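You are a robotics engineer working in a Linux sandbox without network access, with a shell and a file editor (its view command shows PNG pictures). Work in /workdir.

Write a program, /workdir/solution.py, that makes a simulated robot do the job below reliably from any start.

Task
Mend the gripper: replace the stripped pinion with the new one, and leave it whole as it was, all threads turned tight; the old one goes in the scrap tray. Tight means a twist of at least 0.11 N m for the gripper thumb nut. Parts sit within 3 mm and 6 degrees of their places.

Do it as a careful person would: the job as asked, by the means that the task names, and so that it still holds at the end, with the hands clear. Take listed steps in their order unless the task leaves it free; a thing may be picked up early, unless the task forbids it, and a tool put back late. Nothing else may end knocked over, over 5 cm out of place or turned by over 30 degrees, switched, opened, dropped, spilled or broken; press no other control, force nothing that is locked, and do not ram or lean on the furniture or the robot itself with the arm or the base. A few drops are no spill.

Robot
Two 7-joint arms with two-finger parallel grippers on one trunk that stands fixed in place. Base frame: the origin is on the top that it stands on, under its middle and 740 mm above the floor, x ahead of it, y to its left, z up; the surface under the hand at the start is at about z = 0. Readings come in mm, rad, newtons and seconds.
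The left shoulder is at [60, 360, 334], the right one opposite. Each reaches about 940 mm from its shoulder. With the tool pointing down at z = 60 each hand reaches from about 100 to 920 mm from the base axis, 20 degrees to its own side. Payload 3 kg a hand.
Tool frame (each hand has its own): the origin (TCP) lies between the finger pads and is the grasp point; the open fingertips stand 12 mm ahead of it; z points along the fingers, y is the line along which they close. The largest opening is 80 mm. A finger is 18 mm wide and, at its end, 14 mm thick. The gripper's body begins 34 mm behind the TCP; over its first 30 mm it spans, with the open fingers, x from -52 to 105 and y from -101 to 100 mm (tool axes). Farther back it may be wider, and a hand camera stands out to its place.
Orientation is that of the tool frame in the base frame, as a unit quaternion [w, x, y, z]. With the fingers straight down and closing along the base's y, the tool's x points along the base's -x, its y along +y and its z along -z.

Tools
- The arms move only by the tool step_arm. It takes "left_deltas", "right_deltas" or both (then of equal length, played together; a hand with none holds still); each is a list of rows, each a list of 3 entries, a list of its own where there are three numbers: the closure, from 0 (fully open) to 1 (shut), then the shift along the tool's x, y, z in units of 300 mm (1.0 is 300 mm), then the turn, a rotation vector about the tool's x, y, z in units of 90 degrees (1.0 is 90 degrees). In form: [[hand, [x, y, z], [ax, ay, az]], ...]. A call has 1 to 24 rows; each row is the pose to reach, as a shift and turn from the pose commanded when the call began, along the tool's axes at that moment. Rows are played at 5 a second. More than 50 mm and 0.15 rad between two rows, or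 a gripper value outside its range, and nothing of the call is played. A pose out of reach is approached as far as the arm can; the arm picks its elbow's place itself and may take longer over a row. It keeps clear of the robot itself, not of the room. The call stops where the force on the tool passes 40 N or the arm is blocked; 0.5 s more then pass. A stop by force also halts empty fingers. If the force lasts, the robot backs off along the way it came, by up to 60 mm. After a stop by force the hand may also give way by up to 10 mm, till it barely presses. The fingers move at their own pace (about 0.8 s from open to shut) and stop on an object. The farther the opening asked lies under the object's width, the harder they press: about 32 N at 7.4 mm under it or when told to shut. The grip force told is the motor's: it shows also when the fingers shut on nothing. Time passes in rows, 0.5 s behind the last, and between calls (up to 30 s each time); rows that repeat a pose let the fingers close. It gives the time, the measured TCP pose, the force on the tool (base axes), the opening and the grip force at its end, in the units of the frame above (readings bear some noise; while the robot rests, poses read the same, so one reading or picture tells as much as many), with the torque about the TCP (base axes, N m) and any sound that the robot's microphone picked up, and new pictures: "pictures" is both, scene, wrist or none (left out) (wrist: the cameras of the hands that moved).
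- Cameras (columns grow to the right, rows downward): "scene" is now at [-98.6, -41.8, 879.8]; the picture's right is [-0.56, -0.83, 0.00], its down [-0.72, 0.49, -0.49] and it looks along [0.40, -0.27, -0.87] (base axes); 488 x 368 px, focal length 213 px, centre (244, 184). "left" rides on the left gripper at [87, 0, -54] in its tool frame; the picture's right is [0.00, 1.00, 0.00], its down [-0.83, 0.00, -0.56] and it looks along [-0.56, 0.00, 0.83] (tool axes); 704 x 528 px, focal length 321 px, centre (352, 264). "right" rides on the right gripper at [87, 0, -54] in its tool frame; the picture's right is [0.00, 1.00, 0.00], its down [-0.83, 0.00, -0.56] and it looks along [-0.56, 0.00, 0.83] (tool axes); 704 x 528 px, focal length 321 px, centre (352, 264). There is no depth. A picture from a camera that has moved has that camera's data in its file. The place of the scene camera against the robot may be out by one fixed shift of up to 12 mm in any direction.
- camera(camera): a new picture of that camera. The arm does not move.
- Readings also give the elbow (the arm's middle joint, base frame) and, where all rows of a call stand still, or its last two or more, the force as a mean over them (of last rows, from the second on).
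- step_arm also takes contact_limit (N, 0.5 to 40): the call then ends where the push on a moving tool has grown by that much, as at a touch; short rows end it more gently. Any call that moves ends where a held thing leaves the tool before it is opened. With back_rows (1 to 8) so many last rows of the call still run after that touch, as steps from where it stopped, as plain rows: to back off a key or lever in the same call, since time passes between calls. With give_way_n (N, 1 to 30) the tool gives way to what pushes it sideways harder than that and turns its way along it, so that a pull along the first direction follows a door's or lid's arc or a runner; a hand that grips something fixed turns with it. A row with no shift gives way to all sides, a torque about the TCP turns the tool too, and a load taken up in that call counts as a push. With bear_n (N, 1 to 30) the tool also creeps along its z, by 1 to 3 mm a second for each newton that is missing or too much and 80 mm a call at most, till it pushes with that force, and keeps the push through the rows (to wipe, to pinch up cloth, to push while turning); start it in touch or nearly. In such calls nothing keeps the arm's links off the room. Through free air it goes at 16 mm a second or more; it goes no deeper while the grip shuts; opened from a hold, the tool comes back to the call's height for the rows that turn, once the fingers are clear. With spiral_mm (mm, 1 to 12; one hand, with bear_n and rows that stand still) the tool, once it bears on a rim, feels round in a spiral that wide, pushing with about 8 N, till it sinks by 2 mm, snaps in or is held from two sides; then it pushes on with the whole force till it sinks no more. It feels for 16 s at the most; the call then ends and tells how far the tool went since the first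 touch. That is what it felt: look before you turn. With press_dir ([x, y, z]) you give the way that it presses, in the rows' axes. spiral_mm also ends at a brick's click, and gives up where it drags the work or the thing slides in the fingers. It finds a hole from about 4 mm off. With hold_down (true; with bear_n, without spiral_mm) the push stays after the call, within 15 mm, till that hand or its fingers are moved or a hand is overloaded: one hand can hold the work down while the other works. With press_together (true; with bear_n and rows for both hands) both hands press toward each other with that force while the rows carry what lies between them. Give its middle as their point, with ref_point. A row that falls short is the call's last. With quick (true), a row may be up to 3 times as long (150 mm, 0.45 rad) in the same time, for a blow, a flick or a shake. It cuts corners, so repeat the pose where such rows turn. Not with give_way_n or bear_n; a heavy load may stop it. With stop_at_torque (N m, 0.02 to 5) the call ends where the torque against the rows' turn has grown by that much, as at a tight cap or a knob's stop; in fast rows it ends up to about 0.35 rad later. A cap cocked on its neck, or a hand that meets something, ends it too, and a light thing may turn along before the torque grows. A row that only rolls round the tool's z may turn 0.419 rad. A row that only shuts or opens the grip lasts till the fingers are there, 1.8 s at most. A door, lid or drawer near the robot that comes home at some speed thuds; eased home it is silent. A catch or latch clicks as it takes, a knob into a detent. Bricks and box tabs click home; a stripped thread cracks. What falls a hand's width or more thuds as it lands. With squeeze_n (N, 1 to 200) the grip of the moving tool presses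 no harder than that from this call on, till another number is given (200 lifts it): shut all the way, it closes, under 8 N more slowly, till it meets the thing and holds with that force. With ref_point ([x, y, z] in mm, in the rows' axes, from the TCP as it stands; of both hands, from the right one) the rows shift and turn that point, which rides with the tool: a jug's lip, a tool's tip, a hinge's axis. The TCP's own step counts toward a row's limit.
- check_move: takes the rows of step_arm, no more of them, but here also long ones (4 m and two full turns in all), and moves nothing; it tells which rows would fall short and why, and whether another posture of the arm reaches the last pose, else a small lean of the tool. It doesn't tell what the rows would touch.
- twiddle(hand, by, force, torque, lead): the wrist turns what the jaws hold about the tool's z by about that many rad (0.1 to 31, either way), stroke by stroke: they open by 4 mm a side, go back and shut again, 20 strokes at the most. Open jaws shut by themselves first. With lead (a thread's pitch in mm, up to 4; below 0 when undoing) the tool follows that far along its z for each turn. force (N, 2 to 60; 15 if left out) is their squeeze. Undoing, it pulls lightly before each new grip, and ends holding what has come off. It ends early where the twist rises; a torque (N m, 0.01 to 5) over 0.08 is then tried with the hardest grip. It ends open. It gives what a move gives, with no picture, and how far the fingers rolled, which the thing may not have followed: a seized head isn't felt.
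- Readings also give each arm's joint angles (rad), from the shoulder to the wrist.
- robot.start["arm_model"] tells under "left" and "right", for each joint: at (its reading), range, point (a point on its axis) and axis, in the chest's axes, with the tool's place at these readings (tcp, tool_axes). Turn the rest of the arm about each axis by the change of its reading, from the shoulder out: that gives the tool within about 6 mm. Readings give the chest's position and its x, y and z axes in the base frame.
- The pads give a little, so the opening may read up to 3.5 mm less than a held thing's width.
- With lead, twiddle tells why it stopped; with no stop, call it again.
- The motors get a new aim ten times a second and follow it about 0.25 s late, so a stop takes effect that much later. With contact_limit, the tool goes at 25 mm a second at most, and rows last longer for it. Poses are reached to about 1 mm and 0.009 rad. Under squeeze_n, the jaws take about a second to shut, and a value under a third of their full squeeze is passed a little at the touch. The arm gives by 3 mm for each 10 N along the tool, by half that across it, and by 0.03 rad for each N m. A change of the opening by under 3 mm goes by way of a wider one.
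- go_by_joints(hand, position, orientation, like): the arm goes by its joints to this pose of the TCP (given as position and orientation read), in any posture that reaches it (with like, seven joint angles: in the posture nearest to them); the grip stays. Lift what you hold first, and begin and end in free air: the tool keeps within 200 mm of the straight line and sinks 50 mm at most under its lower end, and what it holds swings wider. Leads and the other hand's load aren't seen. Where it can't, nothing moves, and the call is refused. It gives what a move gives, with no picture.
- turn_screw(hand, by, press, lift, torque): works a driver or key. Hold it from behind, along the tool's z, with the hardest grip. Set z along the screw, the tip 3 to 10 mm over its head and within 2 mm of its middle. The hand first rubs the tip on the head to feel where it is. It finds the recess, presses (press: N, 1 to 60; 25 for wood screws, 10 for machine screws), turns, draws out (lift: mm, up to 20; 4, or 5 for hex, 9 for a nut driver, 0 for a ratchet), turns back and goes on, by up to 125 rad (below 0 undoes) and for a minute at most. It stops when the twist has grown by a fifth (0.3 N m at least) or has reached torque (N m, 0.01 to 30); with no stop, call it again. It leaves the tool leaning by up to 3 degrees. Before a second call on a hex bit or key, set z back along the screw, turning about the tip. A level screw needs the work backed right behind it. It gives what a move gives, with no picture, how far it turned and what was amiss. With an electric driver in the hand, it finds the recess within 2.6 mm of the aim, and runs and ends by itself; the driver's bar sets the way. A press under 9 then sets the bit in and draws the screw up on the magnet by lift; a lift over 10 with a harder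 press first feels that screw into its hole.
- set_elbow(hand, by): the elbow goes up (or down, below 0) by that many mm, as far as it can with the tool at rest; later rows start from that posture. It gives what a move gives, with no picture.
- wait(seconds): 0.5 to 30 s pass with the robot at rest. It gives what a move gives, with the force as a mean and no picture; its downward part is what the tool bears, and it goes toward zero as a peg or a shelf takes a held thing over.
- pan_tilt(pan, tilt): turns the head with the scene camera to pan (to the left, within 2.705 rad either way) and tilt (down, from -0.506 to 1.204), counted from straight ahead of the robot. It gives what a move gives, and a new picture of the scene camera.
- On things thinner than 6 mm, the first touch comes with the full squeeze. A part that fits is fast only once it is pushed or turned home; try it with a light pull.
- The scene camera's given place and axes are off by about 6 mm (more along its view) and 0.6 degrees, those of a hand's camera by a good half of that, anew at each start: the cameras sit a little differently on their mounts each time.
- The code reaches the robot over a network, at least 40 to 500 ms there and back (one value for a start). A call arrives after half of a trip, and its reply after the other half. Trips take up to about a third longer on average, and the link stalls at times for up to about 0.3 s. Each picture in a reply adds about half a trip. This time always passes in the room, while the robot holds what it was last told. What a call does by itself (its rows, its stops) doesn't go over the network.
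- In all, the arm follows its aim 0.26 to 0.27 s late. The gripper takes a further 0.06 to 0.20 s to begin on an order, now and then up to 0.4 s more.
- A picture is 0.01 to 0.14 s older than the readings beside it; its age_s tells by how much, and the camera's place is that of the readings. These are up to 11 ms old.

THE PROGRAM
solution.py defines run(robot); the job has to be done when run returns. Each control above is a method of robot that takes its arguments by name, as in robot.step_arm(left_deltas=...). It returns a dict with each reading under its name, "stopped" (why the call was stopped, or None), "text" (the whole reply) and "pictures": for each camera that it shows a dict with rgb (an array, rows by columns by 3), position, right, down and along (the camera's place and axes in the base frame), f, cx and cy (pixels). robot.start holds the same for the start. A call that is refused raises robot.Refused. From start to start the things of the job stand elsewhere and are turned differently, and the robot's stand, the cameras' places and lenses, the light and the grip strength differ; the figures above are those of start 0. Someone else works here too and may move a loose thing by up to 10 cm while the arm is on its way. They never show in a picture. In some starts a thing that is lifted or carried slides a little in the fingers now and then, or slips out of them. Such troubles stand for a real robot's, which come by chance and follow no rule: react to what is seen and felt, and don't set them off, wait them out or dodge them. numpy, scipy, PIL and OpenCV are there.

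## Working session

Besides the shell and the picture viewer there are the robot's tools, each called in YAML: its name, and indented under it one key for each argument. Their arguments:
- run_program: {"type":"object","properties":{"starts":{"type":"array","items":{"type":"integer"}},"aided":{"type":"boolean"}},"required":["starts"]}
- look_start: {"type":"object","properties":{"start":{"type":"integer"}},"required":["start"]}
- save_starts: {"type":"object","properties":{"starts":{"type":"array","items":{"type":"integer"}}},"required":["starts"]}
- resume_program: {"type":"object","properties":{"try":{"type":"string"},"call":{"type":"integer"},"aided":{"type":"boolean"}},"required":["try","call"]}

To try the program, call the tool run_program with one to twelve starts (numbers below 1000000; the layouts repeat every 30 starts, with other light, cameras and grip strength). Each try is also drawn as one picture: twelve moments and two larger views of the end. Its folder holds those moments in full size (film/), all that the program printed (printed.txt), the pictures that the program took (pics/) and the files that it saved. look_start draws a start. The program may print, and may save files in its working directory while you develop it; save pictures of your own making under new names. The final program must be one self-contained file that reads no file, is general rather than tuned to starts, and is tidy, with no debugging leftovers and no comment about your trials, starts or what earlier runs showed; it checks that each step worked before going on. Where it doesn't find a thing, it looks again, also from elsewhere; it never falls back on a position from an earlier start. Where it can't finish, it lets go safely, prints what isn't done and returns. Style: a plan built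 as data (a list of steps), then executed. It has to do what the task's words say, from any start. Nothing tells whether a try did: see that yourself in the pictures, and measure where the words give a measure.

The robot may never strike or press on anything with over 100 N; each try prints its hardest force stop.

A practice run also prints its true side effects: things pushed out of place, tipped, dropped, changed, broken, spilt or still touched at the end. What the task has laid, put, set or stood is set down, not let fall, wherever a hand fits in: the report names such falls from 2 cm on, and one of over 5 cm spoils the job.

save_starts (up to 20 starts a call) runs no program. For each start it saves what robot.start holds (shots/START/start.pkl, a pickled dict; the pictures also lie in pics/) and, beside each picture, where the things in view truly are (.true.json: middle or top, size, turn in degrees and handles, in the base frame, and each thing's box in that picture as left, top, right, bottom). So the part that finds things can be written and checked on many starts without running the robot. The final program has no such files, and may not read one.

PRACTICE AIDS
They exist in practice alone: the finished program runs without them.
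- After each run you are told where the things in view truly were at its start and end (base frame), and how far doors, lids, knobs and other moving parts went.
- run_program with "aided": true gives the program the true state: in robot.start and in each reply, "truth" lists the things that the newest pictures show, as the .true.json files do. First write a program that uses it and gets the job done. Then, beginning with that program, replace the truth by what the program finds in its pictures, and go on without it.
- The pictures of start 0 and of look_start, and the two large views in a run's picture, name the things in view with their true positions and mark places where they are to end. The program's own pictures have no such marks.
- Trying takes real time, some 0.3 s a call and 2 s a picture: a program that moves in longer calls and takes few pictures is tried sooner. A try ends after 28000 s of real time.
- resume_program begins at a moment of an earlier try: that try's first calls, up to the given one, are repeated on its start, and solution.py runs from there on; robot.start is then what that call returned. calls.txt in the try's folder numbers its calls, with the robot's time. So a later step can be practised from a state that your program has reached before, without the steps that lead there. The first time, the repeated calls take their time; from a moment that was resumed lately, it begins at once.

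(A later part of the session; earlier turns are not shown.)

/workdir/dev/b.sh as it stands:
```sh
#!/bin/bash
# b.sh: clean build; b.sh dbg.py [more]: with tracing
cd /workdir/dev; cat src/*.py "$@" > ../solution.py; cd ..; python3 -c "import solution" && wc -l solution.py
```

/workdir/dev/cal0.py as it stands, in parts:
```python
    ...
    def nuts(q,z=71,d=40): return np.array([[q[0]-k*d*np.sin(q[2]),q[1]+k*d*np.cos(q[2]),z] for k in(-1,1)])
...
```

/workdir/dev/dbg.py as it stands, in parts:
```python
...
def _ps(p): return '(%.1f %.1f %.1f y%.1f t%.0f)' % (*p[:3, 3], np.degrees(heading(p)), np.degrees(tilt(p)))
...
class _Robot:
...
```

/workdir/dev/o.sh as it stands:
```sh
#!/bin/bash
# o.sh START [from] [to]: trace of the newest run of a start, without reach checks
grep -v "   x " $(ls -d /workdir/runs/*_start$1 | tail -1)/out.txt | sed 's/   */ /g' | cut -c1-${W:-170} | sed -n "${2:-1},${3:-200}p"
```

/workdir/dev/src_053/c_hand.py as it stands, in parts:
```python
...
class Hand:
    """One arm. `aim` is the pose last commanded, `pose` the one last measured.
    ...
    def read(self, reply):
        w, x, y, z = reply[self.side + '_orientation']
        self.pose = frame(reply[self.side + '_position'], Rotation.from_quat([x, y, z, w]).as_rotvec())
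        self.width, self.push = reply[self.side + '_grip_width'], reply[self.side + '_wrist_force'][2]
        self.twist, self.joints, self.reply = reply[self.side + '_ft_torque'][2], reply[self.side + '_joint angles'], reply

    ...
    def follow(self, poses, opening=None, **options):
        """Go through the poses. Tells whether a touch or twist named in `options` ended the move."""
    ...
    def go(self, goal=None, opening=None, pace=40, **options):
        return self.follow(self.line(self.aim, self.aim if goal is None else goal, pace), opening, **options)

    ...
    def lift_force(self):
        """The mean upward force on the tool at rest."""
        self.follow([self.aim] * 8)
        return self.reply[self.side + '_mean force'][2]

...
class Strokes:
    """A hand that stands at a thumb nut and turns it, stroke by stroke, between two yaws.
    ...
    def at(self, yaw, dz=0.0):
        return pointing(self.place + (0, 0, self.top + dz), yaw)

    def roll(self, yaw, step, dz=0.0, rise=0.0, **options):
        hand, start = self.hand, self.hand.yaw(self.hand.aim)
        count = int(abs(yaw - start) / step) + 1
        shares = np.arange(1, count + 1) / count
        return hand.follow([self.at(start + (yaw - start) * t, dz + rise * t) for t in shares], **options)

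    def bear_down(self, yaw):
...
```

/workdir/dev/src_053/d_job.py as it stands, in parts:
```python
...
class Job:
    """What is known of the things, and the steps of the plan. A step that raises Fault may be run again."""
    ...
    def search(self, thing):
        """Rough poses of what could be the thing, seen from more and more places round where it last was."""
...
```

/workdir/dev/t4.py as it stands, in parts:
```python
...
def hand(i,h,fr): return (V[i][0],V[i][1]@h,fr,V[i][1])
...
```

```bash
cd /workdir/dev; W=210 ./o.sh 1679 1 260
```

```text
 0.0 c0 survey 
 16.4 c10 -> None ousing(180.2 -110.5 0.0 y90.0 t0) p tray(307.2 -103.8 0.0 y60.0 t0) pinion(173.5 154.9 0.0 y15.0 t0) worker left
 16.4 c10 STEP note how the gripper stands None
 16.4 c10 note_state 
 32.8 c13 calibrate 
 42.6 c17 looked True (180.2 -110.5 210.0 y-75.7 t180) [1.061, -0.005, 0.257, 2.426, 0.0, 0.717, -0.002]
 42.6 c17 track gripper housing . -> True q0.62 #5 (179.1 -112.8 0.0 y93.1 t0) err[ 2.1 -2.8 0. ] y0 T0 jaws[-10.7, 16.4]
 48.7 c21 looked True (179.1 -112.8 190.0 y-144.6 t180) [1.028, 0.047, 0.293, 2.423, -0.019, 0.675, -1.185]
 51.2 c24 looked True (179.1 -112.8 135.0 y-144.6 t180) [1.136, 0.169, 0.182, 2.445, -0.058, 0.532, -1.157]
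 55.2 c27 looked True (179.1 -112.8 135.0 y-75.9 t180) [1.239, 0.171, 0.082, 2.443, -0.024, 0.527, 0.016]
 59.2 c30 looked True (179.1 -112.8 135.0 y-7.1 t180) [1.344, 0.166, -0.019, 2.447, 0.002, 0.527, 1.199]
 59.2 c30 -> None left q0.69 #10 [-1.7 -0.3 -6. ] [0.2 0.1 0.1] err[0.1 0.6 0. ] y0 T0
 61.1 c33 travelled (177.1 -109.4 135.0 y-14.0 t180) [1.33, 0.155, -0.003, 2.463, -0.003, 0.52, 1.084]
 62.1 c34 track gripper housing . -> True q0.66 #11 (177.1 -109.4 0.0 y93.1 t0) err[0.1 0.6 0. ] y0 T0 jaws[-14.1, 13.0]
 62.1 c34 jaw_places -> [-0.1 -0.1] 
 62.1 c34 STEP set the gripper straight, where the hand has room [1.33, 0.157, -0.003]
 62.1 c34 arrange 
 64.3 c37 travelled (177.1 -109.4 135.0 y-14.1 t180) [1.33, 0.155, -0.003, 2.461, -0.003, 0.522, 1.087]
 65.3 c38 track gripper housing . -> True q0.67 #12 (177.1 -109.4 0.0 y93.1 t0) err[ 0.1 0.6 -0. ] y0 T0 jaws[-14.2, 13.0]
 65.3 c38 slide_housing (177.1 -89.4 0.0 y93.1 t0)
 69.9 c45 travelled (204.1 -108.0 135.0 y3.1 t180) [1.321, 0.173, -0.047, 2.44, 0.012, 0.529, 1.321]
 70.9 c46 track gripper housing . -> True q0.66 #13 (177.2 -109.4 0.0 y93.0 t0) err[ 0.2 0.6 -0. ] y0 T0 jaws[-14.2, 13.0]
 92.8 c65 travelled (177.2 -90.0 135.0 y-14.0 t180) [1.354, 0.115, -0.035, 2.527, 0.012, 0.497, 1.063]
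 93.8 c66 track gripper housing . -> True q0.65 #14 (177.5 -89.5 0.0 y93.4 t0) err[0.5 0.5 0. ] y0 T0 jaws[-14.1, 13.0]
 93.8 c66 STEP take off the first thumb nut [1.354, 0.115, -0.035]
 93.8 c66 remove first thumb nut
 93.8 c66 unscrew first thumb nut
 97.3 c69 travelled (137.6 -91.9 135.0 y-22.1 t180) [1.384, 0.099, 0.016, 2.545, 0.002, 0.496, 1.012]
 98.3 c70 track gripper housing . -> True q0.67 #15 (177.1 -89.4 0.0 y93.5 t0) err[0.1 0.6 0. ] y0 T0 jaws[-14.2, 12.9]
 98.3 c70 check_seat first thumb nut . -> -6.00 q0.99 #15 err[-0.9 0.2 6. ] y0 T0
 105.6 c89 travelled (137.1 -91.8 135.0 y-79.5 t180) [1.286, 0.103, 0.113, 2.543, -0.03, 0.496, 0.033]
 114.7 c97 span -3.0..0.2 top 71.0 z 72.9
 128.2 c107 track gripper housing . -> True q0.51 #16 (176.4 -89.9 0.0 y93.5 t0) err[-0.6 0.1 0. ] y1 T0 jaws[-14.7, 12.4]
 256.0 c174 Fz 0.07 z 78.8
 261.1 c177 Fz -0.11 z 82.3
 261.1 c177 is_free -> True depth 7
 263.6 c179 lift first thumb nut (136.9 -92.0 64.4 y93.5 t0) -> None w22.8 hold[ 0. 0. 17.9] inhand0 lean0
 264.6 c180 track gripper housing . -> True q0.52 #17 (177.4 -89.2 0.0 y93.4 t0) err[0.4 0.8 0. ] y0 T0 jaws[-14.4, 11.8]
 264.6 c180 put_down 
 269.2 c183 travelled (250.0 45.0 53.9 y-112.5 t180) [1.506, 0.218, -0.363, 2.784, 0.442, 0.175, -1.243]
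 270.1 c184 check_hold . -> None q0.84 #18 hold[ 0.2 0. 17.8] err[ 0.3 -0.2 0.5] y0 T0
 274.6 c186 ! {'contact_limit': 2.5} row 8 (left hand): the force on the tool changed by [250.6, 45.1, 18.1] yaw -1.97 F [0.5, -0.3, 0.2] w 22.8
 277.9 c188 let_go -> None 
 278.9 c189 track first thumb nut . -> True q0.96 #19 (250.6 44.9 0.0 y60.2 t0) err[-0.4 -0.1 -0. ] y0 T0 
 278.9 c189 STEP set the gripper straight, where the hand has room [1.553, 0.155, -0.447]
 278.9 c189 arrange 
 282.2 c192 travelled (177.4 -89.2 135.0 y-159.4 t180) [1.625, 0.124, -0.3, 2.515, 0.077, 0.501, -1.525]
 283.2 c193 track gripper housing . -> True q0.60 #20 (177.0 -89.7 0.0 y93.5 t0) err[-0. 0.3 0. ] y0 T0 jaws[-13.9, 12.2]
 283.2 c193 STEP take off the second thumb nut [1.625, 0.124, -0.3]
 283.2 c193 remove second thumb nut
 283.2 c193 unscrew second thumb nut
 286.4 c196 travelled (216.9 -87.3 135.0 y-161.5 t180) [1.634, 0.155, -0.386, 2.484, 0.122, 0.51, -1.667]
 287.4 c197 track gripper housing . -> True q0.66 #21 (177.0 -89.9 0.0 y93.6 t0) err[0. 0.1 0. ] y1 T0 jaws[-13.7, 12.4]
 287.4 c197 check_seat second thumb nut . -> -6.31 q0.93 #21 err[-0.1 0.6 6. ] y0 T0
 293.0 c216 travelled (216.9 -87.4 135.0 y-161.5 t180) [1.634, 0.148, -0.387, 2.489, 0.119, 0.51, -1.665]
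 301.1 c223 span -4.4..-1.2 top 71.0 z 73.2
 313.9 c232 track gripper housing . -> True q0.56 #22 (177.4 -91.2 0.0 y93.6 t0) err[-0.6 -0.2 0. ] y1 T0 jaws[-13.4, 12.7]
 439.4 c300 Fz -0.08 z 78.8
 444.9 c303 Fz 0.12 z 82.8
 444.9 c303 is_free -> True depth 7
 447.6 c305 lift second thumb nut (216.4 -87.7 64.9 y93.6 t0) -> None w22.5 hold[ 0. 0. 17.9] inhand0 lean0
 448.5 c306 track gripper housing . -> True q0.53 #23 (256.5 -83.0 0.0 y95.9 t0) err[-0.5 1. 0. ] y-0 T0 jaws[13.2, -14.3]
 448.5 c306 put_down 
 456.9 c310 travelled (415.0 240.0 53.9 y-45.0 t180) [1.138, 0.284, -0.635, 2.731, 0.77, 0.244, -1.019]
 457.9 c311 check_hold . -> None q0.83 #24 hold[ 0.3 0. 19.1] err[ 0.3 -0.9 -0.8] y0 T0
 462.3 c313 ! {'contact_limit': 2.5} row 9 (left hand): the force on the tool changed by [413.4, 239.5, 18.1] yaw -0.79 F [-1.1, -0.8, 0.6] w 22.5
 465.4 c315 let_go -> None 
 466.4 c316 track second thumb nut . -> True q1.00 #25 (412.4 240.7 0.0 y-150.2 t0) err[-0.6 0.7 -0. ] y0 T0 
 466.4 c316 STEP set the gripper straight, where the hand has room [1.227, 0.234, -0.749]
 466.4 c316 arrange 
 470.7 c320 elbow [2.117, 0.276, -0.92] [1.857, 0.208, -0.675] 
 470.7 c320 travelled (256.5 -83.0 135.0 y-11.3 t180) [1.857, 0.208, -0.675, 2.454, 0.258, 0.536, 0.775]
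 473.0 c321 track gripper housing . -> True q0.70 #26 (256.6 -82.8 0.0 y-84.1 t0) err[-0.4 1.2 0. ] y-0 T0 jaws[-12.9, 14.6]
 473.0 c321 slide_housing (177.1 -89.4 0.0 y93.1 t0)
 478.2 c328 travelled (283.5 -80.0 135.0 y5.9 t180) [1.836, 0.244, -0.71, 2.419, 0.309, 0.555, 0.981]
 479.2 c329 track gripper housing . -> True q0.62 #27 (256.6 -83.3 0.0 y-84.1 t0) err[-0.4 0.7 0. ] y-0 T0 jaws[-13.5, 14.0]
 503.9 c345 travelled (182.2 -91.2 135.0 y-176.8 t180) [1.155, 0.115, 0.143, 2.517, -0.03, 0.506, -1.763]
 504.9 c346 track gripper housing . -> True q0.62 #28 (181.8 -89.8 0.0 y94.4 t0) err[-0.2 0.2 -0. ] y0 T0 jaws[-13.7, 13.2]
 504.9 c346 STEP keep the jaws clear of the bridge [1.155, 0.115, 0.143]
 504.9 c346 restore 2.50
 507.7 c349 travelled (181.8 -89.8 135.0 y-175.6 t180) [1.157, 0.112, 0.141, 2.522, -0.03, 0.503, -1.738]
 508.6 c350 track gripper housing . -> True q0.62 #29 (181.8 -90.1 0.0 y94.3 t0) err[-0.2 -0.1 -0. ] y0 T0 jaws[-13.4, 13.5]
 508.6 c350 jaw_places -> [0.7 0.5] 
 508.6 c350 STEP take off the bearing bridge [1.157, 0.112, 0.141]
 508.6 c350 remove bearing bridge
 508.6 c350 take_out bearing bridge
 511.2 c353 travelled (208.7 -88.1 135.0 y-175.7 t180) [1.124, 0.127, 0.126, 2.503, -0.031, 0.506, -1.789]
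 512.3 c354 track gripper housing . -> True q0.62 #30 (181.6 -90.0 0.0 y94.4 t0) err[-0.4 0. -0. ] y0 T0 jaws[-13.5, 13.4]
 530.7 c369 lift bearing bridge (181.6 -90.0 47.0 y-175.6 t0) -> None w27.3 hold[-26.9 -0. 13.1] inhand0 lean0
 530.7 c369 put_down 
 538.6 c373 travelled (313.1 60.0 48.8 y-0.0 t180) [1.431, 0.288, -0.435, 2.695, 0.583, 0.216, 0.442]
 539.5 c374 check_hold . -> None q0.43 #31 hold[-27.1 -0. 13.2] err[ 0.3 0.6 -0.2] y-0 T0
 541.4 c375 ! {'contact_limit': 4} row 4 (left hand): the force on the tool changed by [313.8, 60.2, 37.5] yaw -0.00 F [-0.1, -0.9, 0.9] w 27.3
 542.3 c376 FAULT take off the bearing bridge the bearing bridge did not come to rest [1.428, 0.288, -0.426, 2.693, 0.583, 0.222, 0.447]
 542.3 c376 recover 
 542.3 c376 put_down 
 549.3 c380 elbow [1.632, 0.604, -1.173] [0.682, 0.175, -0.41] 
 549.3 c380 travelled (373.2 330.0 49.4 y-0.0 t179) [0.682, 0.175, -0.41, 2.906, 0.651, 0.124, -0.37]
 552.5 c381 check_hold . -> None q0.78 #32 hold[-26.5 -0. 13.7] err[-0.1 0.2 0.1] y-0 T1
 556.7 c383 ! {'contact_limit': 2.5} row 8 (left hand): the force on the tool changed by [373.2, 329.9, 14.8] yaw 0.00 F [-0.3, -0.5, 1.1] w 27.3
 559.6 c385 let_go -> None 
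 560.6 c386 track bearing bridge . -> True q0.75 #33 (398.7 331.6 0.0 y-0.1 t0) err[-0.3 0.6 -0.2] y-0 T0 
 560.6 c386 retreat 
 566.1 c389 joints [-0.229, -0.81, -0.768, 2.428, -0.534, 1.389, 0.49] [-1.208, -0.56, 0.005, 2.466, 0.007, 1.232, -0.009] 
 566.1 c389 STEP take off the bearing bridge [-1.208, -0.56, 0.005]
 566.1 c389 remove bearing bridge
 566.1 c389 STEP set the gripper straight, where the hand has room [-1.208, -0.56, 0.005]
 566.1 c389 arrange 
 579.5 c394 elbow [0.157, 0.284, 1.091] [0.272, 0.23, 0.984] 
 579.5 c394 travelled (181.6 -90.0 135.0 y-12.8 t180) [0.272, 0.23, 0.984, 2.506, -0.382, 0.538, 1.354]
 581.6 c395 track gripper housing . -> True q0.78 #34 (182.0 -89.0 0.0 y94.2 t0) err[ 0. -0. -0.] y0 T0 jaws[-14.5, 13.6]
 581.6 c395 STEP put the stripped pinion in the scrap tray [0.272, 0.23, 0.984]
 581.6 c395 scrap stripped pinion
 581.6 c395 take_out stripped pinion
 585.5 c399 elbow [0.148, 0.29, 1.101] [0.264, 0.234, 0.995] 
 585.5 c399 travelled (182.0 -89.0 135.0 y-55.8 t180) [0.264, 0.234, 0.995, 2.505, -0.387, 0.539, 0.609]
 587.7 c400 track gripper housing . -> True q0.78 #35 (181.9 -89.1 0.0 y94.2 t0) err[-0.1 -0.1 -0. ] y0 T0 jaws[-14.4, 13.6]
 599.5 c408 lift stripped pinion (181.9 -89.1 36.0 y94.2 t0) -> None w14.7 hold[ 0.2 -0. 26.3] inhand0 lean0
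 603.9 c411 travelled (307.3 -103.9 61.3 y-60.0 t180) [0.384, 0.562, 0.635, 2.251, -0.682, 0.524, 0.508]
 604.9 c412 track scrap tray . -> False q0.00 #36 (307.2 -103.8 0.0 y60.0 t0) err[ -33.8 -125.8 0. ] y6 T0 
 604.9 c412 find scrap tray
 608.3 c415 looked True (307.2 -103.8 170.0 y-61.9 t180) [0.143, 0.309, 0.927, 2.295, -0.384, 0.695, 0.265]
 611.6 c418 looked True (347.7 13.4 170.0 y-50.3 t180) [-0.105, -0.014, 0.986, 2.559, 0.026, 0.59, -0.017]
 611.6 c418 track scrap tray . -> True q0.73 #38 (341.8 21.7 0.0 y54.0 t0) err[ 0.8 -0.3 -0. ] y-0 T0 
 614.5 c421 travelled (341.9 21.7 61.3 y-6.0 t180) [0.225, 0.34, 0.55, 2.555, -0.541, 0.342, 1.161]
 615.5 c422 track scrap tray . -> True q0.57 #39 (342.9 21.1 0.0 y54.3 t0) err[ 1.9 -0.9 -0. ] y0 T0 
 620.1 c424 ! {'contact_limit': 2.5} row 8 (left hand): the force on the tool changed by [342.9, 20.5, 30.4] yaw -0.10 F [-0.1, -0.5, -0.4] w 14.7
 623.0 c426 let_go -> None 
 626.1 c429 looked True (342.9 21.1 130.0 y-50.2 t180) [-0.141, 0.145, 0.976, 2.592, -0.257, 0.478, 0.182]
 626.1 c429 track scrap tray . -> True q0.62 #40 (342.1 21.5 0.0 y53.0 t0) err[ 1.1 -0.5 -0. ] y-1 T0 
 626.1 c429 in_tray stripped pinion -> True 
 626.1 c429 STEP put in the new pinion [-0.141, 0.145, 0.976]
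 626.1 c429 mesh new pinion
 626.1 c429 remove new pinion
 626.1 c429 find new pinion
 629.4 c432 looked True (205.3 97.5 165.6 y-61.0 t180) [0.398, -0.593, 0.853, 2.99, 0.714, 0.705, -0.49]
 633.2 c435 looked True (205.3 97.5 165.6 y2.0 t180) [0.241, -0.712, 1.056, 2.969, 0.909, 0.808, 0.476]
 638.8 c438 looked True (205.3 97.5 165.6 y-124.1 t180) [0.56, -0.513, 0.656, 3.005, 0.541, 0.628, -1.47]
 638.8 c438 examine new pinion [173.5 154.9 0. ] -> True q0.82 #43 (167.9 152.0 0.0 y25.8 t0) err[-0.1 0. 0. ] y-0 T0 rel[241. -4. 12.] 
 638.8 c438 restore 
 646.5 c441 travelled (181.9 -89.1 135.0 y-158.6 t180) [0.452, 0.185, 0.82, 2.508, -0.262, 0.522, -1.279]
 647.5 c442 track gripper housing . -> True q0.77 #44 (181.2 -88.2 0.0 y94.3 t0) err[-0.8 0.8 -0. ] y0 T0 jaws[-14.2, 13.7]
 647.5 c442 jaw_places -> [0.3 0.4] 
 647.5 c442 install new pinion
 647.5 c442 fetch new pinion
 647.5 c442 pick_up new pinion
 656.9 c461 elbow [0.002, -0.281, 1.407] [0.003, -0.281, 1.405] 
 656.9 c461 travelled (167.0 139.7 74.9 y-94.2 t166) [0.003, -0.281, 1.405, 3.03, 0.494, 0.456, -0.756]
 658.9 c462 track new pinion . -> True q0.92 #45 (168.2 151.8 0.0 y25.9 t0) err[ 0.2 -0.2 0. ] y-0 T0 
 671.1 c472 lift new pinion (168.2 151.8 0.0 y25.9 t0) -> None w14.9 hold[-6.6 0. 26.3] inhand14 lean14
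 671.1 c472 put_down 
 673.5 c476 elbow [-0.476, -0.414, 1.922] [-0.843, -0.178, 2.154] 
 673.5 c476 travelled (175.0 74.9 62.1 y-90.0 t166) [-0.843, -0.178, 2.154, 2.848, 0.197, 0.443, -0.463]
 676.0 c477 check_hold . -> None q0.92 #46 hold[-6.9 0. 26. ] err[-0.1 -0.3 0.2] y1 T0
 680.4 c479 ! {'contact_limit': 2.5} row 7 (left hand): the force on the tool changed by [175.1, 76.5, 26.9] yaw -1.57 F [0.3, -0.6, -0.3] w 14.9
 683.4 c481 let_go -> None 
 684.4 c482 track new pinion . -> True q0.91 #47 (175.3 76.7 0.0 y29.5 t0) err[ 0.3 -0.3 0.1] y1 T0 
 684.4 c482 retreat 
 692.0 c486 joints [-2.812, 1.407, 2.218, 2.361, -0.972, 1.876, 0.901] [-1.216, -0.56, 0.014, 2.468, 0.01, 1.234, -0.01] 
 692.0 c486 pick_up new pinion
 705.8 c491 elbow [-0.044, -0.019, 1.258] [-0.044, -0.014, 1.255] 
 705.8 c491 travelled (175.3 76.7 76.5 y-60.5 t180) [-0.044, -0.014, 1.255, 3.004, 0.073, 0.143, 0.082]
 707.8 c492 track new pinion . -> True q0.94 #48 (175.6 76.4 0.0 y28.9 t0) err[ 0.6 -0.6 0.1] y-0 T0 
 724.8 c505 lift new pinion (175.6 76.4 0.0 y28.9 t0) -> None w14.7 hold[ 0.1 0. 26.6] inhand0 lean0
 724.8 c505 put_in new pinion
 731.2 c509 track gripper housing . -> True q0.70 #49 (181.5 -88.3 0.0 y94.2 t0) err[-0.5 0.7 -0. ] y0 T0 jaws[-14.2, 13.8]
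 733.4 c511 elbow [-0.522, -0.644, 1.922] [-1.3, -0.223, 2.642] 
 733.4 c511 travelled (181.3 -88.3 108.6 y-54.3 t180) [-1.3, -0.223, 2.642, 2.51, 0.255, 0.447, 0.173]
 736.4 c512 track gripper housing . -> True q0.72 #50 (181.6 -87.9 0.0 y94.2 t0) err[-0.4 1.1 -0. ] y0 T0 jaws[-14.5, 13.4]
 736.4 c512 check_hold . -> None q0.43 #50 hold[ 0.1 0. 26.2] err[-0.4 -0.3 -0.1] y-0 T0
 745.2 c519 ! {'contact_limit': 3} row 9 (left hand): the force on the tool changed by [182.1, -88.1, 70.5] yaw -0.95 F [-0.3, -0.8, -0.4] w 14.7
 750.8 c520 ! {'bear_n': 4} [181.9, -87.8, 62.5] yaw -0.96 F [-0.4, 0.8, 6.9] w 14.7
 754.3 c522 let_go -> None 
 756.9 c526 elbow [-0.724, -0.265, 2.08] [-0.956, -0.187, 2.297] 
 756.9 c526 travelled (181.6 -87.9 135.0 y-13.0 t180) [-0.956, -0.187, 2.297, 2.513, 0.274, 0.522, 0.881]
 759.1 c527 track gripper housing . -> True q0.85 #51 (181.1 -86.6 0.0 y94.3 t0) err[-0.9 0.4 -0. ] y0 T0 jaws[-13.8, 13.0]
 761.0 c531 elbow [-0.951, -0.183, 2.292] [-0.951, -0.185, 2.292] 
 761.0 c531 travelled (181.1 -86.6 135.0 y-12.9 t180) [-0.951, -0.185, 2.292, 2.517, 0.272, 0.52, 0.894]
 763.0 c532 track gripper housing . -> True q0.84 #52 (181.0 -86.5 0.0 y94.3 t0) err[-1. 0.5 -0. ] y0 T0 jaws[-13.9, 12.9]
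 763.0 c532 jaw_places -> [-0.5 -0.7] 
 763.0 c532 END drift (22.7 -5.1 0.0 y1.2 t0)
```

View /workdir/runs/054_start1679/film.png

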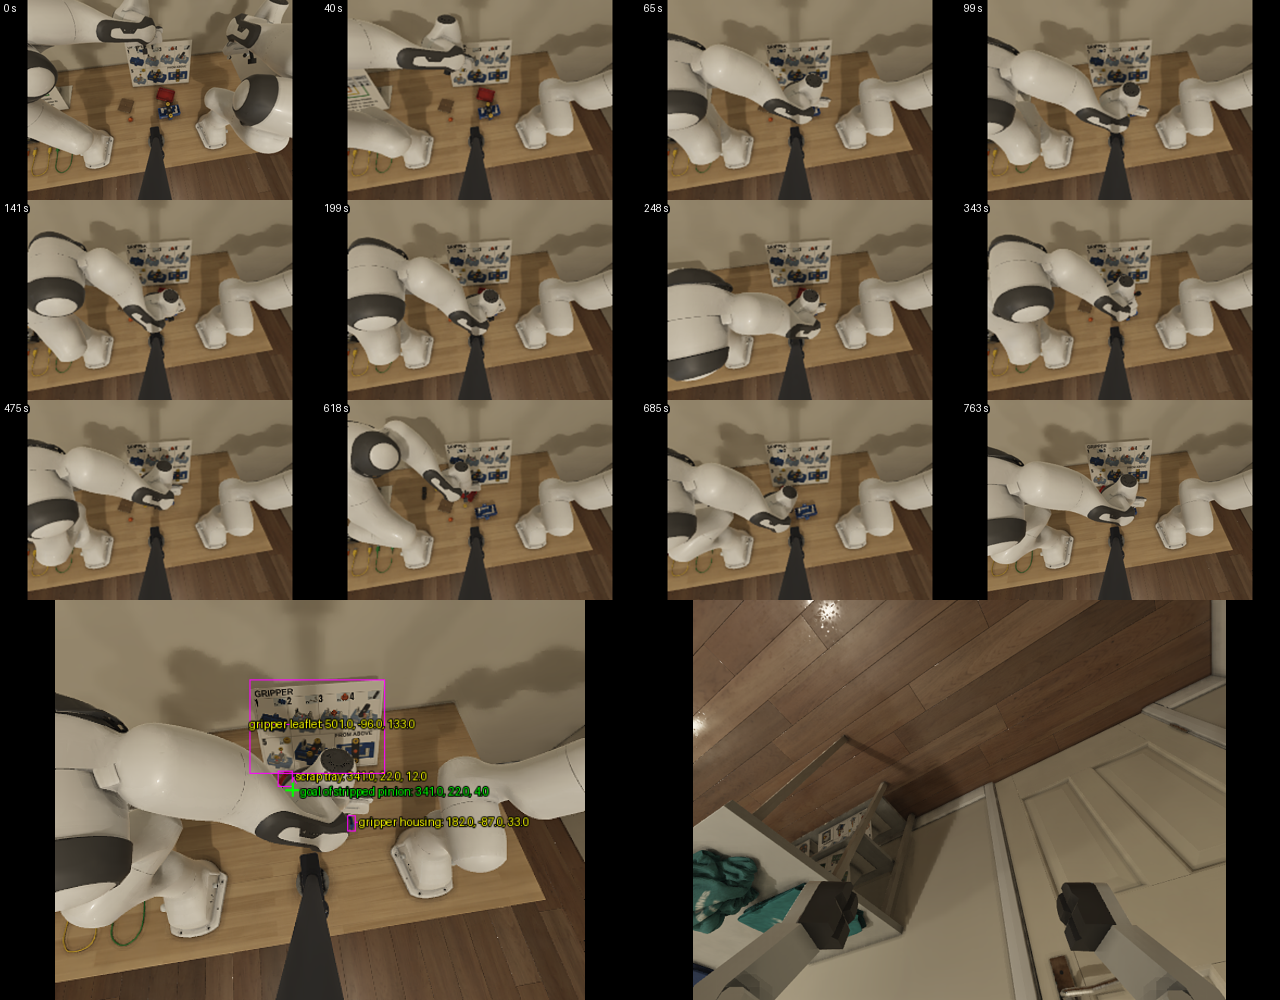

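```bash
cd /workdir; ls runs/054_start1679/film runs/049_start1625/film; sed -n 222,306p runs/054_start1679/calls.txt | awk '{printf "%s:%s:%s  ", $1,$2,substr($4,1,4)}'; echo; python3 -c "
from PIL import Image
a=Image.open('runs/054_start1679/film/07_343s.png'); print(a.size); a.resize((a.width*2,a.height*2)).save('/tmp/f343.png')
"; grep -l "drift" runs/*/out.txt | wc -l
cat > /tmp/sw.py <<'EOF'
import re,glob
# housing turn between the look after break_loose and the look after the lift, in every traced run
rows=[]
for f in sorted(glob.glob('/workdir/runs/0[3-5]*/out.txt')):
    L=open(f).read().split('\n'); st=None
    for l in L:
        if ' unscrew ' in l: st=dict(nut=l.split('unscrew')[1].strip()[:6],t=[])
        elif st is not None and 'track gripper housing' in l:
            m=re.search(r'#\d+ \(([-\d.]+) ([-\d.]+) [-\d.]+ y([-\d.]+)',l); st['t'].append(tuple(map(float,m.groups()))+('span' in st,'free' in st))
            if 'free' in st:
                pre=[t for t in st['t'] if not t[3]]; mid=[t for t in st['t'] if t[3] and not t[4]]
                if pre and mid: rows.append((f.split('/')[3],st['nut'],pre[-1][:3],mid[-1][:3],st['t'][-1][:3],st['span'],st['free']))
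                st=None
        elif st is not None and ' span ' in l: st['span']=l.split('span')[1].strip()[:22]
        elif st is not None and 'is_free -> True' in l: st['free']=l[-8:]
print(len(rows))
w=lambda a:(a+90)%180-90
for r in rows:
    d1=w(r[3][2]-r[2][2]); d2=w(r[4][2]-r[3][2]); s=((r[4][0]-r[3][0])**2+(r[4][1]-r[3][1])**2)**.5
    if abs(d1)>3 or abs(d2)>3 or s>5: print(r[0],r[1],'break %.0f  wind %.0f shift %.0f'%(d1,d2,s),r[5],r[6])
EOF
python3 /tmp/sw.py
```

```text
runs/049_start1625/film:
00_0s.png
01_51s.png
02_97s.png
03_153s.png
04_240s.png
05_371s.png
06_511s.png
07_665s.png
08_819s.png
09_1010s.png
10_1244s.png
11_1481s.png

runs/054_start1679/film:
00_0s.png
01_40s.png
02_65s.png
03_99s.png
04_141s.png
05_199s.png
06_248s.png
07_343s.png
08_475s.png
09_618s.png
10_685s.png
11_763s.png
222:298.9:step  223:301.1:step  224:302.0:step  225:303.8:step  226:304.8:step  227:305.9:step  228:306.9:step  229:308.9:step  230:310.6:step  231:312.9:step  232:313.9:step  233:316.0:step  234:317.8:step  235:320.1:step  236:321.1:step  237:322.6:step  238:325.1:step  239:326.9:step  240:329.4:step  241:330.4:step  242:331.7:step  243:334.1:step  244:335.9:step  245:338.2:step  246:339.2:step  247:340.4:step  248:342.9:step  249:344.8:step  250:345.8:step  251:348.1:step  252:349.9:step  253:351.8:step  254:354.2:step  255:356.1:step  256:358.5:step  257:359.4:step  258:360.6:step  259:363.0:step  260:365.0:step  261:367.4:step  262:368.4:step  263:369.6:step  264:371.9:step  265:373.7:step  266:376.0:step  267:377.8:step  268:379.7:step  269:382.0:step  270:383.8:step  271:386.1:step  272:387.1:step  273:388.3:step  274:390.7:step  275:392.5:step  276:394.8:step  277:395.8:step  278:396.9:step  279:399.3:step  280:401.3:step  281:403.6:step  282:404.6:step  283:405.8:step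  284:408.4:step  285:410.1:step  286:412.5:step  287:413.5:step  288:414.6:step  289:417.1:step  290:418.8:step  291:421.2:step  292:422.7:step  293:424.8:step  294:427.2:step  295:429.2:step  296:431.6:step  297:432.8:step  298:433.9:step  299:437.1:step  300:439.4:step  301:441.2:step  302:442.5:step  303:444.9:step  304:446.6:step  305:447.6:step  306:448.5:step  
(640, 400)
152
0
```

View /tmp/f343.png

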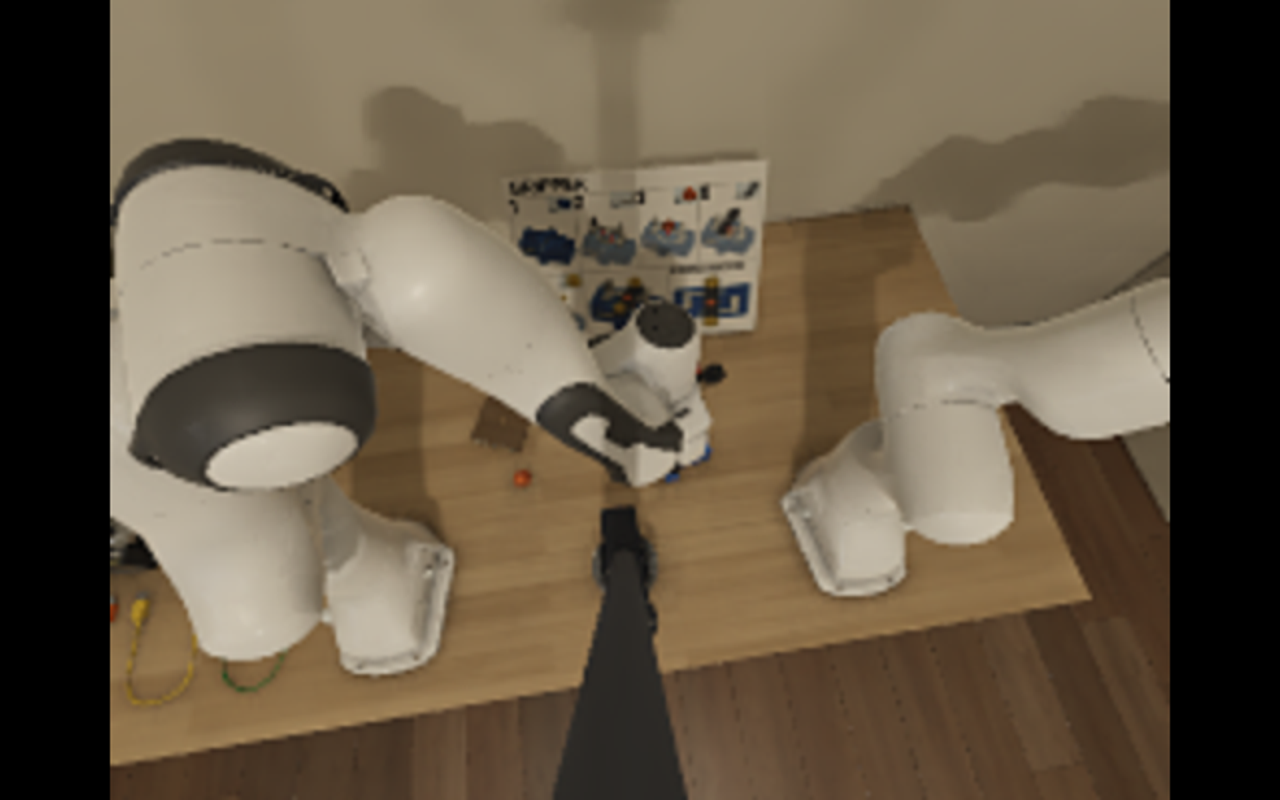

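```bash
cd /workdir; sed -i "s/L=open(f).read().split/L=re.sub(' +',' ',open(f).read()).split/" /tmp/sw.py; python3 /tmp/sw.py
cd dev; cat > probe.py <<'EOF'


def run(robot):
    robot = _Robot(robot)
    job = Job(robot); hand = job.hand = job.hands[0]; nut = job.nuts[1]
    hand.opening = 31
    def show(tag):
        hand.follow([hand.aim], pictures='wrist')
        print(tag, _ps(hand.pose), [(t['name'][-9:], t['centre'], t['yaw'], t['tilt']) for t in hand.reply['truth'] if 'hous' in t['name'] or 'nut' in t['name'] or 'tray' in t['name']])
    show('start')
    s = Strokes(hand, nut, 77.0, -4.4 - 0.02, -1.2 - 0.02); s.depth = 7; s.place = hand.aim[:3, 3] - (0, 0, 77.0)
    f = Hand.follow
    for k in range(2):
        s.roll(s.low, 0.4); s.bear_down(s.low)
        print('press', hand.push, hand.pose[2, 3], hand.width, s.depth)
        if k == 0:
            s.roll(s.high, 0.4, -s.depth); print('  end', hand.twist, hand.push, hand.pose[2, 3])
        else:
            for yaw in np.linspace(s.low, s.high, 9)[1:]:
                s.roll(yaw, 0.41, -s.depth); print('  ', round(yaw, 2), hand.twist, hand.push, hand.pose[2, 3])
        hand.go(s.at(hand.yaw(hand.aim))); hand.go(opening=31)
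        show('after')
EOF
./b.sh dbg.py probe.py
```

```text
147
030_start1 second break -1  wind 4 shift 2 -0.8..0.6 top 71.0 z 7  depth 7
030_start10 second break 1  wind 9 shift 7 -0.6..2.6 top 71.0 z 7  depth 7
030_start5 second break -1  wind 4 shift 3 -0.6..2.6 top 71.0 z 7  depth 7
030_start6 second break -0  wind 3 shift 3 -0.6..2.6 top 71.0 z 7  depth 7
030_start7 first  break 0  wind 4 shift 3 0.9..4.1 top 71.0 z 72  depth 7
031_start31 second break 0  wind 3 shift 2 -0.8..0.6 top 71.0 z 7  depth 7
031_start33 second break 1  wind -37 shift 82 -0.6..2.6 top 71.0 z 7  depth 7
031_start36 second break -1  wind 6 shift 3 -0.6..2.6 top 71.0 z 7  depth 7
031_start38 second break 0  wind 6 shift 4 -1.2..0.6 top 71.0 z 7  depth 7
031_start45 second break 1  wind 6 shift 4 -2.8..0.4 top 71.0 z 7  depth 7
031_start57 second break -1  wind 6 shift 4 -2.8..0.4 top 71.0 z 7  depth 7
032_start0 first  break 10  wind 1 shift 1 -2.8..0.4 top 77.0 z 7  depth 7
032_start1 second break -0  wind 4 shift 3 -0.8..0.6 top 71.0 z 7  depth 7
032_start10 second break 0  wind 7 shift 5 -0.6..2.6 top 71.0 z 7  depth 7
032_start12 first  break -0  wind 5 shift 4 -2.7..0.5 top 71.3 z 7  depth 7
032_start5 second break -0  wind 6 shift 5 -0.6..2.6 top 71.0 z 7  depth 7
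032_start7 first  break 1  wind 7 shift 5 0.9..4.1 top 71.0 z 73  depth 7
032_start8 first  break 16  wind 0 shift 1 -2.7..0.5 top 76.6 z 7  depth 7
032_start9 second break -0  wind 5 shift 4 -0.6..2.6 top 71.0 z 7  depth 7
033_start0 first  break -1  wind 9 shift 4 -2.8..0.4 top 71.0 z 7  depth 7
033_start10 second break 1  wind 12 shift 10 -0.6..2.6 top 71.0 z 7  depth 7
033_start14 second break -0  wind 6 shift 2 -0.3..0.3 top 71.0 z 7  depth 7
033_start5 second break -0  wind 4 shift 4 -0.6..2.6 top 71.0 z 7  depth 7
033_start9 second break -0  wind 11 shift 8 -0.6..2.6 top 71.0 z 7  depth 7
038_start1204 second break 0  wind 12 shift 10 -4.1..-0.9 top 71.0 z   depth 7
038_start1210 second break -1  wind 14 shift 11 -0.6..2.6 top 71.0 z 7  depth 7
038_start1211 second break 0  wind 9 shift 8 -2.7..0.5 top 71.0 z 7  depth 7
038_start1212 second break 2  wind 4 shift 2 -1.0..0.4 top 71.0 z 7  depth 7
038_start1215 second break -0  wind 8 shift 4 -2.8..0.4 top 71.0 z 7  depth 7
038_start1216 second break -1  wind 7 shift 4 -0.3..2.9 top 71.0 z 7  depth 7
038_start1217 second break 1  wind 6 shift 3 -3.8..-0.6 top 71.1 z   depth 7
038_start1226 second break -0  wind 10 shift 5 -3.5..-0.3 top 71.1 z   depth 7
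038_start1227 second break 0  wind 6 shift 4 -2.8..0.4 top 71.0 z 7  depth 7
040_start1231 second break -0  wind 11 shift 8 -2.6..0.6 top 71.0 z 7  depth 7
040_start1234 second break 1  wind 8 shift 5 -2.8..0.4 top 71.0 z 7  depth 7
040_start1242 second break -0  wind 4 shift 2 -2.6..0.6 top 71.2 z 7  depth 7
040_start1243 first  break 1  wind 5 shift 5 0.6..3.8 top 71.0 z 73  depth 7
040_start1243 second break -0  wind 6 shift 4 0.9..4.1 top 71.0 z 72  depth 7
040_start1244 first  break -0  wind 5 shift 3 -2.7..0.5 top 71.2 z 7  depth 7
040_start1244 second break 0  wind 4 shift 2 -1.8..0.6 top 71.0 z 7  depth 7
040_start1247 first  break 0  wind -5 shift 3 -2.9..0.3 top 71.3 z 7  depth 6
040_start1247 second break 0  wind 3 shift 2 -2.8..0.4 top 71.0 z 7  depth 7
040_start1249 first  break 0  wind 13 shift 9 1.2..4.4 top 71.0 z 73  depth 7
040_start1249 second break 0  wind 5 shift 4 1.1..4.3 top 71.0 z 73  depth 7
040_start1253 second break 0  wind 5 shift 3 -2.6..0.6 top 71.0 z 7  depth 7
040_start1255 first  break -0  wind 5 shift 2 -3.1..0.1 top 71.1 z 7  depth 6
040_start1255 second break 0  wind 5 shift 4 -4.5..-1.3 top 71.0 z   depth 7
040_start1256 first  break -0  wind 6 shift 3 -3.0..0.2 top 71.0 z 7  depth 7
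040_start1256 second break 0  wind 6 shift 3 -3.8..-0.6 top 71.0 z   depth 7
040_start1259 second break 0  wind 4 shift 3 -4.4..-1.2 top 71.0 z   depth 7
041_start1260 first  break -0  wind 11 shift 6 -2.8..0.4 top 71.3 z 7  depth 7
041_start1260 second break 0  wind 11 shift 8 -4.1..-0.9 top 71.5 z   depth 7
041_start1262 second break -0  wind 5 shift 4 -2.6..0.6 top 71.0 z 7  depth 7
041_start1265 first  break 0  wind 4 shift 2 1.1..4.3 depth 5  depth 6
041_start1265 second break -1  wind 4 shift 3 -0.6..2.6 top 71.0 z 7  depth 7
041_start1268 second break 0  wind 6 shift 4 -2.6..0.6 top 71.0 z 7  depth 7
041_start1271 first  break 1  wind 6 shift 6 -2.9..0.3 top 71.0 z 7  depth 7
041_start1271 second break 1  wind 17 shift 13 -2.9..0.3 top 71.0 z 7  depth 7
041_start1272 second break 1  wind 13 shift 9 -2.6..0.6 top 71.0 z 7  depth 7
041_start1280 second break 0  wind 5 shift 5 -2.6..0.6 top 71.0 z 7  depth 7
041_start1284 first  break 0  wind 4 shift 3 1.0..4.2 top 71.1 z 73  depth 6
041_start1284 second break 0  wind 19 shift 11 1.0..4.2 top 71.2 z 73  depth 6
044_start1212 first  break 0  wind 4 shift 2 -2.7..0.5 top 71.0 z 7  depth 6
044_start1268 first  break -0  wind 14 shift 11 -2.7..0.5 top 71.0 z 7  depth 7
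044_start1268 second break 0  wind 6 shift 4 -2.6..0.6 top 71.0 z 7  depth 7
044_start1271 first  break 0  wind 8 shift 5 -2.7..0.5 top 71.0 z 7  depth 7
044_start1271 second break 1  wind 12 shift 9 -2.7..0.5 top 71.0 z 7  depth 7
044_start1272 second break 1  wind 5 shift 4 -2.6..0.6 top 71.0 z 7  depth 7
044_start1273 first  break 0  wind 6 shift 4 0.6..3.8 top 71.0 z 73  depth 7
044_start1275 second break 2  wind 9 shift 7 -2.7..0.5 top 71.0 z 7  depth 7
044_start1276 first  break 0  wind 7 shift 4 1.0..4.2 top 71.0 z 72  depth 7
044_start1276 second break 0  wind 8 shift 5 -0.7..2.5 top 71.0 z 7  depth 7
044_start1280 second break 0  wind 6 shift 5 -2.6..0.6 top 71.0 z 7  depth 7
044_start1284 first  break 0  wind 4 shift 3 1.0..4.2 top 71.1 z 72  depth 6
045_start1290 first  break -0  wind 10 shift 7 -2.8..0.4 top 71.0 z 7  depth 7
045_start1290 second break 0  wind 4 shift 2 -3.7..-0.5 top 71.2 z   depth 7
045_start1292 first  break -0  wind 4 shift 2 -2.7..0.5 top 71.2 z 7  depth 7
045_start1292 second break 1  wind 9 shift 8 -2.6..0.6 top 71.0 z 7  depth 7
045_start1293 first  break 0  wind 8 shift 7 1.1..4.3 top 71.0 z 73  depth 7
045_start1293 second break 1  wind 6 shift 5 -0.6..2.6 top 71.0 z 7  depth 7
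045_start1295 second break -0  wind 4 shift 4 -0.6..2.6 top 71.0 z 7  depth 7
045_start1296 first  break -0  wind 19 shift 12 1.0..4.2 top 71.0 z 72  depth 6
045_start1297 first  break 0  wind 7 shift 5 0.9..4.1 top 71.0 z 72  depth 7
045_start1297 second break 0  wind 3 shift 3 -0.7..1.7 top 71.0 z 7  depth 7
045_start1299 first  break -0  wind 10 shift 6 1.2..4.4 top 71.0 z 73  depth 7
045_start1300 first  break 1  wind 6 shift 4 1.0..4.2 top 71.0 z 73  depth 7
045_start1300 second break 0  wind 5 shift 3 -0.7..2.5 top 71.0 z 7  depth 7
045_start1301 second break 1  wind 10 shift 8 -2.9..0.3 top 71.0 z 7  depth 7
045_start1302 second break -0  wind 5 shift 3 -2.6..0.6 top 71.0 z 7  depth 7
045_start1303 first  break 0  wind 4 shift 3 0.6..3.8 top 71.0 z 72  depth 7
045_start1303 second break 0  wind 5 shift 3 0.7..3.9 top 71.0 z 73  depth 7
047_start1516 first  break 0  wind 10 shift 7 1.0..4.2 top 71.0 z 73  depth 7
047_start1516 second break 1  wind 15 shift 11 -0.7..2.5 top 71.0 z 7  depth 7
047_start1523 second break 1  wind 19 shift 13 -3.8..-0.6 top 71.2 z   depth 7
054_start1651 second break 1  wind 8 shift 4 -2.0..0.4 top 71.0 z 7  depth 7
054_start1666 first  break 0  wind 6 shift 5 1.0..4.2 top 71.0 z 73  depth 7
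054_start1666 second break -1  wind 10 shift 7 -0.7..2.5 top 71.0 z 7  depth 7
054_start1679 second break 0  wind 2 shift 80 -4.4..-1.2 top 71.0 z   depth 7
1981 solution.py
```

resume_program:
  try: "054_start1679"
  call: 293
  aided: true

```text
start 1679: the program crashed; ended at 426 s after 1 calls; force stops 0; side effects: none; picture: runs/055_start1679/film.png
truly, at the start (base frame, mm): gripper housing middle [177.0, -110.0, 33.0], turned -87.0 degrees; gripper jaw middle [170.0, -124.0, 65.0], turned -87.0 degrees; gripper jaw middle [185.0, -96.0, 65.0], turned 93.0 degrees; pinion middle [168.0, 152.0, 12.0], turned 56.0 degrees; bearing bridge middle [177.0, -110.0, 51.0], turned -87.0 degrees; gripper thumb nut middle [138.0, -112.0, 63.0], turned -87.0 degrees; gripper thumb nut middle [217.0, -108.0, 63.0], turned -87.0 degrees; grip scrap tray top [310.0, -110.0, 4.0], turned 65.0 degrees; gripper leaflet middle [501.0, -96.0, 133.0], turned -93.0 degrees; scrap tray middle [310.0, -110.0, 12.0], turned 65.0 degrees; pinion board middle [276.0, 178.0, 7.0], turned -112.0 degrees
truly, at the end (base frame, mm): gripper housing middle [178.0, -102.0, 33.0], turned -75.0 degrees; gripper jaw middle [174.0, -117.0, 65.0], turned -75.0 degrees; gripper jaw middle [182.0, -87.0, 65.0], turned 104.0 degrees; bearing bridge middle [178.0, -102.0, 51.0], turned -75.0 degrees; gripper thumb nut middle [217.0, -91.0, 69.0], turned -59.0 degrees; stripped pinion middle [178.0, -102.0, 48.0], turned -75.0 degrees; grip scrap tray top [310.0, -110.0, 4.0], turned 65.0 degrees; scrap tray middle [310.0, -110.0, 12.0], turned 65.0 degrees; gripper leaflet middle [501.0, -96.0, 133.0], turned -93.0 degrees
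Traceback (most recent call last):
  File "solution.py", line 1969, in run
    show('start')
    ~~~~^^^^^^^^^
  File "solution.py", line 1968, in show
    print(tag, _ps(hand.pose), [(t['name'][-9:], t['centre'], t['yaw'], t['tilt']) for t in hand.reply['truth'] if 'hous' in t['name'] or 'nut' in t['name'] or 'tray' in t['name']])
                                                 ~^^^^^^^^^^
KeyError: 'centre'
```

```bash
cd /workdir/dev; cat > probe.py <<'EOF'


def run(robot):
    robot = _Robot(robot)
    job = Job(robot); hand = job.hand = job.hands[0]; nut = job.nuts[1]
    hand.opening = 31
    def show(tag):
        hand.follow([hand.aim], pictures='wrist')
        print(tag, _ps(hand.pose), 'tw', hand.twist, 'F', hand.reply['left_wrist_force'], [(t['name'][-7:], t.get('centre'), t['yaw'], t.get('tilt')) for t in hand.reply['truth'] if 'hous' in t['name'] or 'nut' in t['name']])
    s = Strokes(hand, nut, 77.0, -4.4 - 0.02, -1.2 - 0.02); s.depth = 7; s.place = np.array([216.9, -87.4, 2.0])
    print(hand.pose[:3, 3])
    s.place = hand.aim[:3, 3] - (0, 0, 77.0)
    show('start')
    s.roll(s.low, 0.4); s.bear_down(s.low)
    show('pressed')
    for k, yaw in enumerate(np.linspace(s.low, s.low + 1.2, 7)[1:]):
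        s.roll(yaw, 0.41, -s.depth)
        if k % 2: show('  roll')
        else: print('   ', hand.twist, hand.push)
    y = hand.yaw(hand.aim)
    hand.go(s.at(y)); show('unpressed')
    hand.go(s.at(y, 4), pace=2); print('lift', hand.lift_force()); show('lifted')
    for k in range(3):
        s.roll(y + 0.2 * (k + 1), 0.41, 4); print('lift', hand.lift_force()); show('  roll up')
EOF
./b.sh dbg.py probe.py
```

```text
1983 solution.py
```

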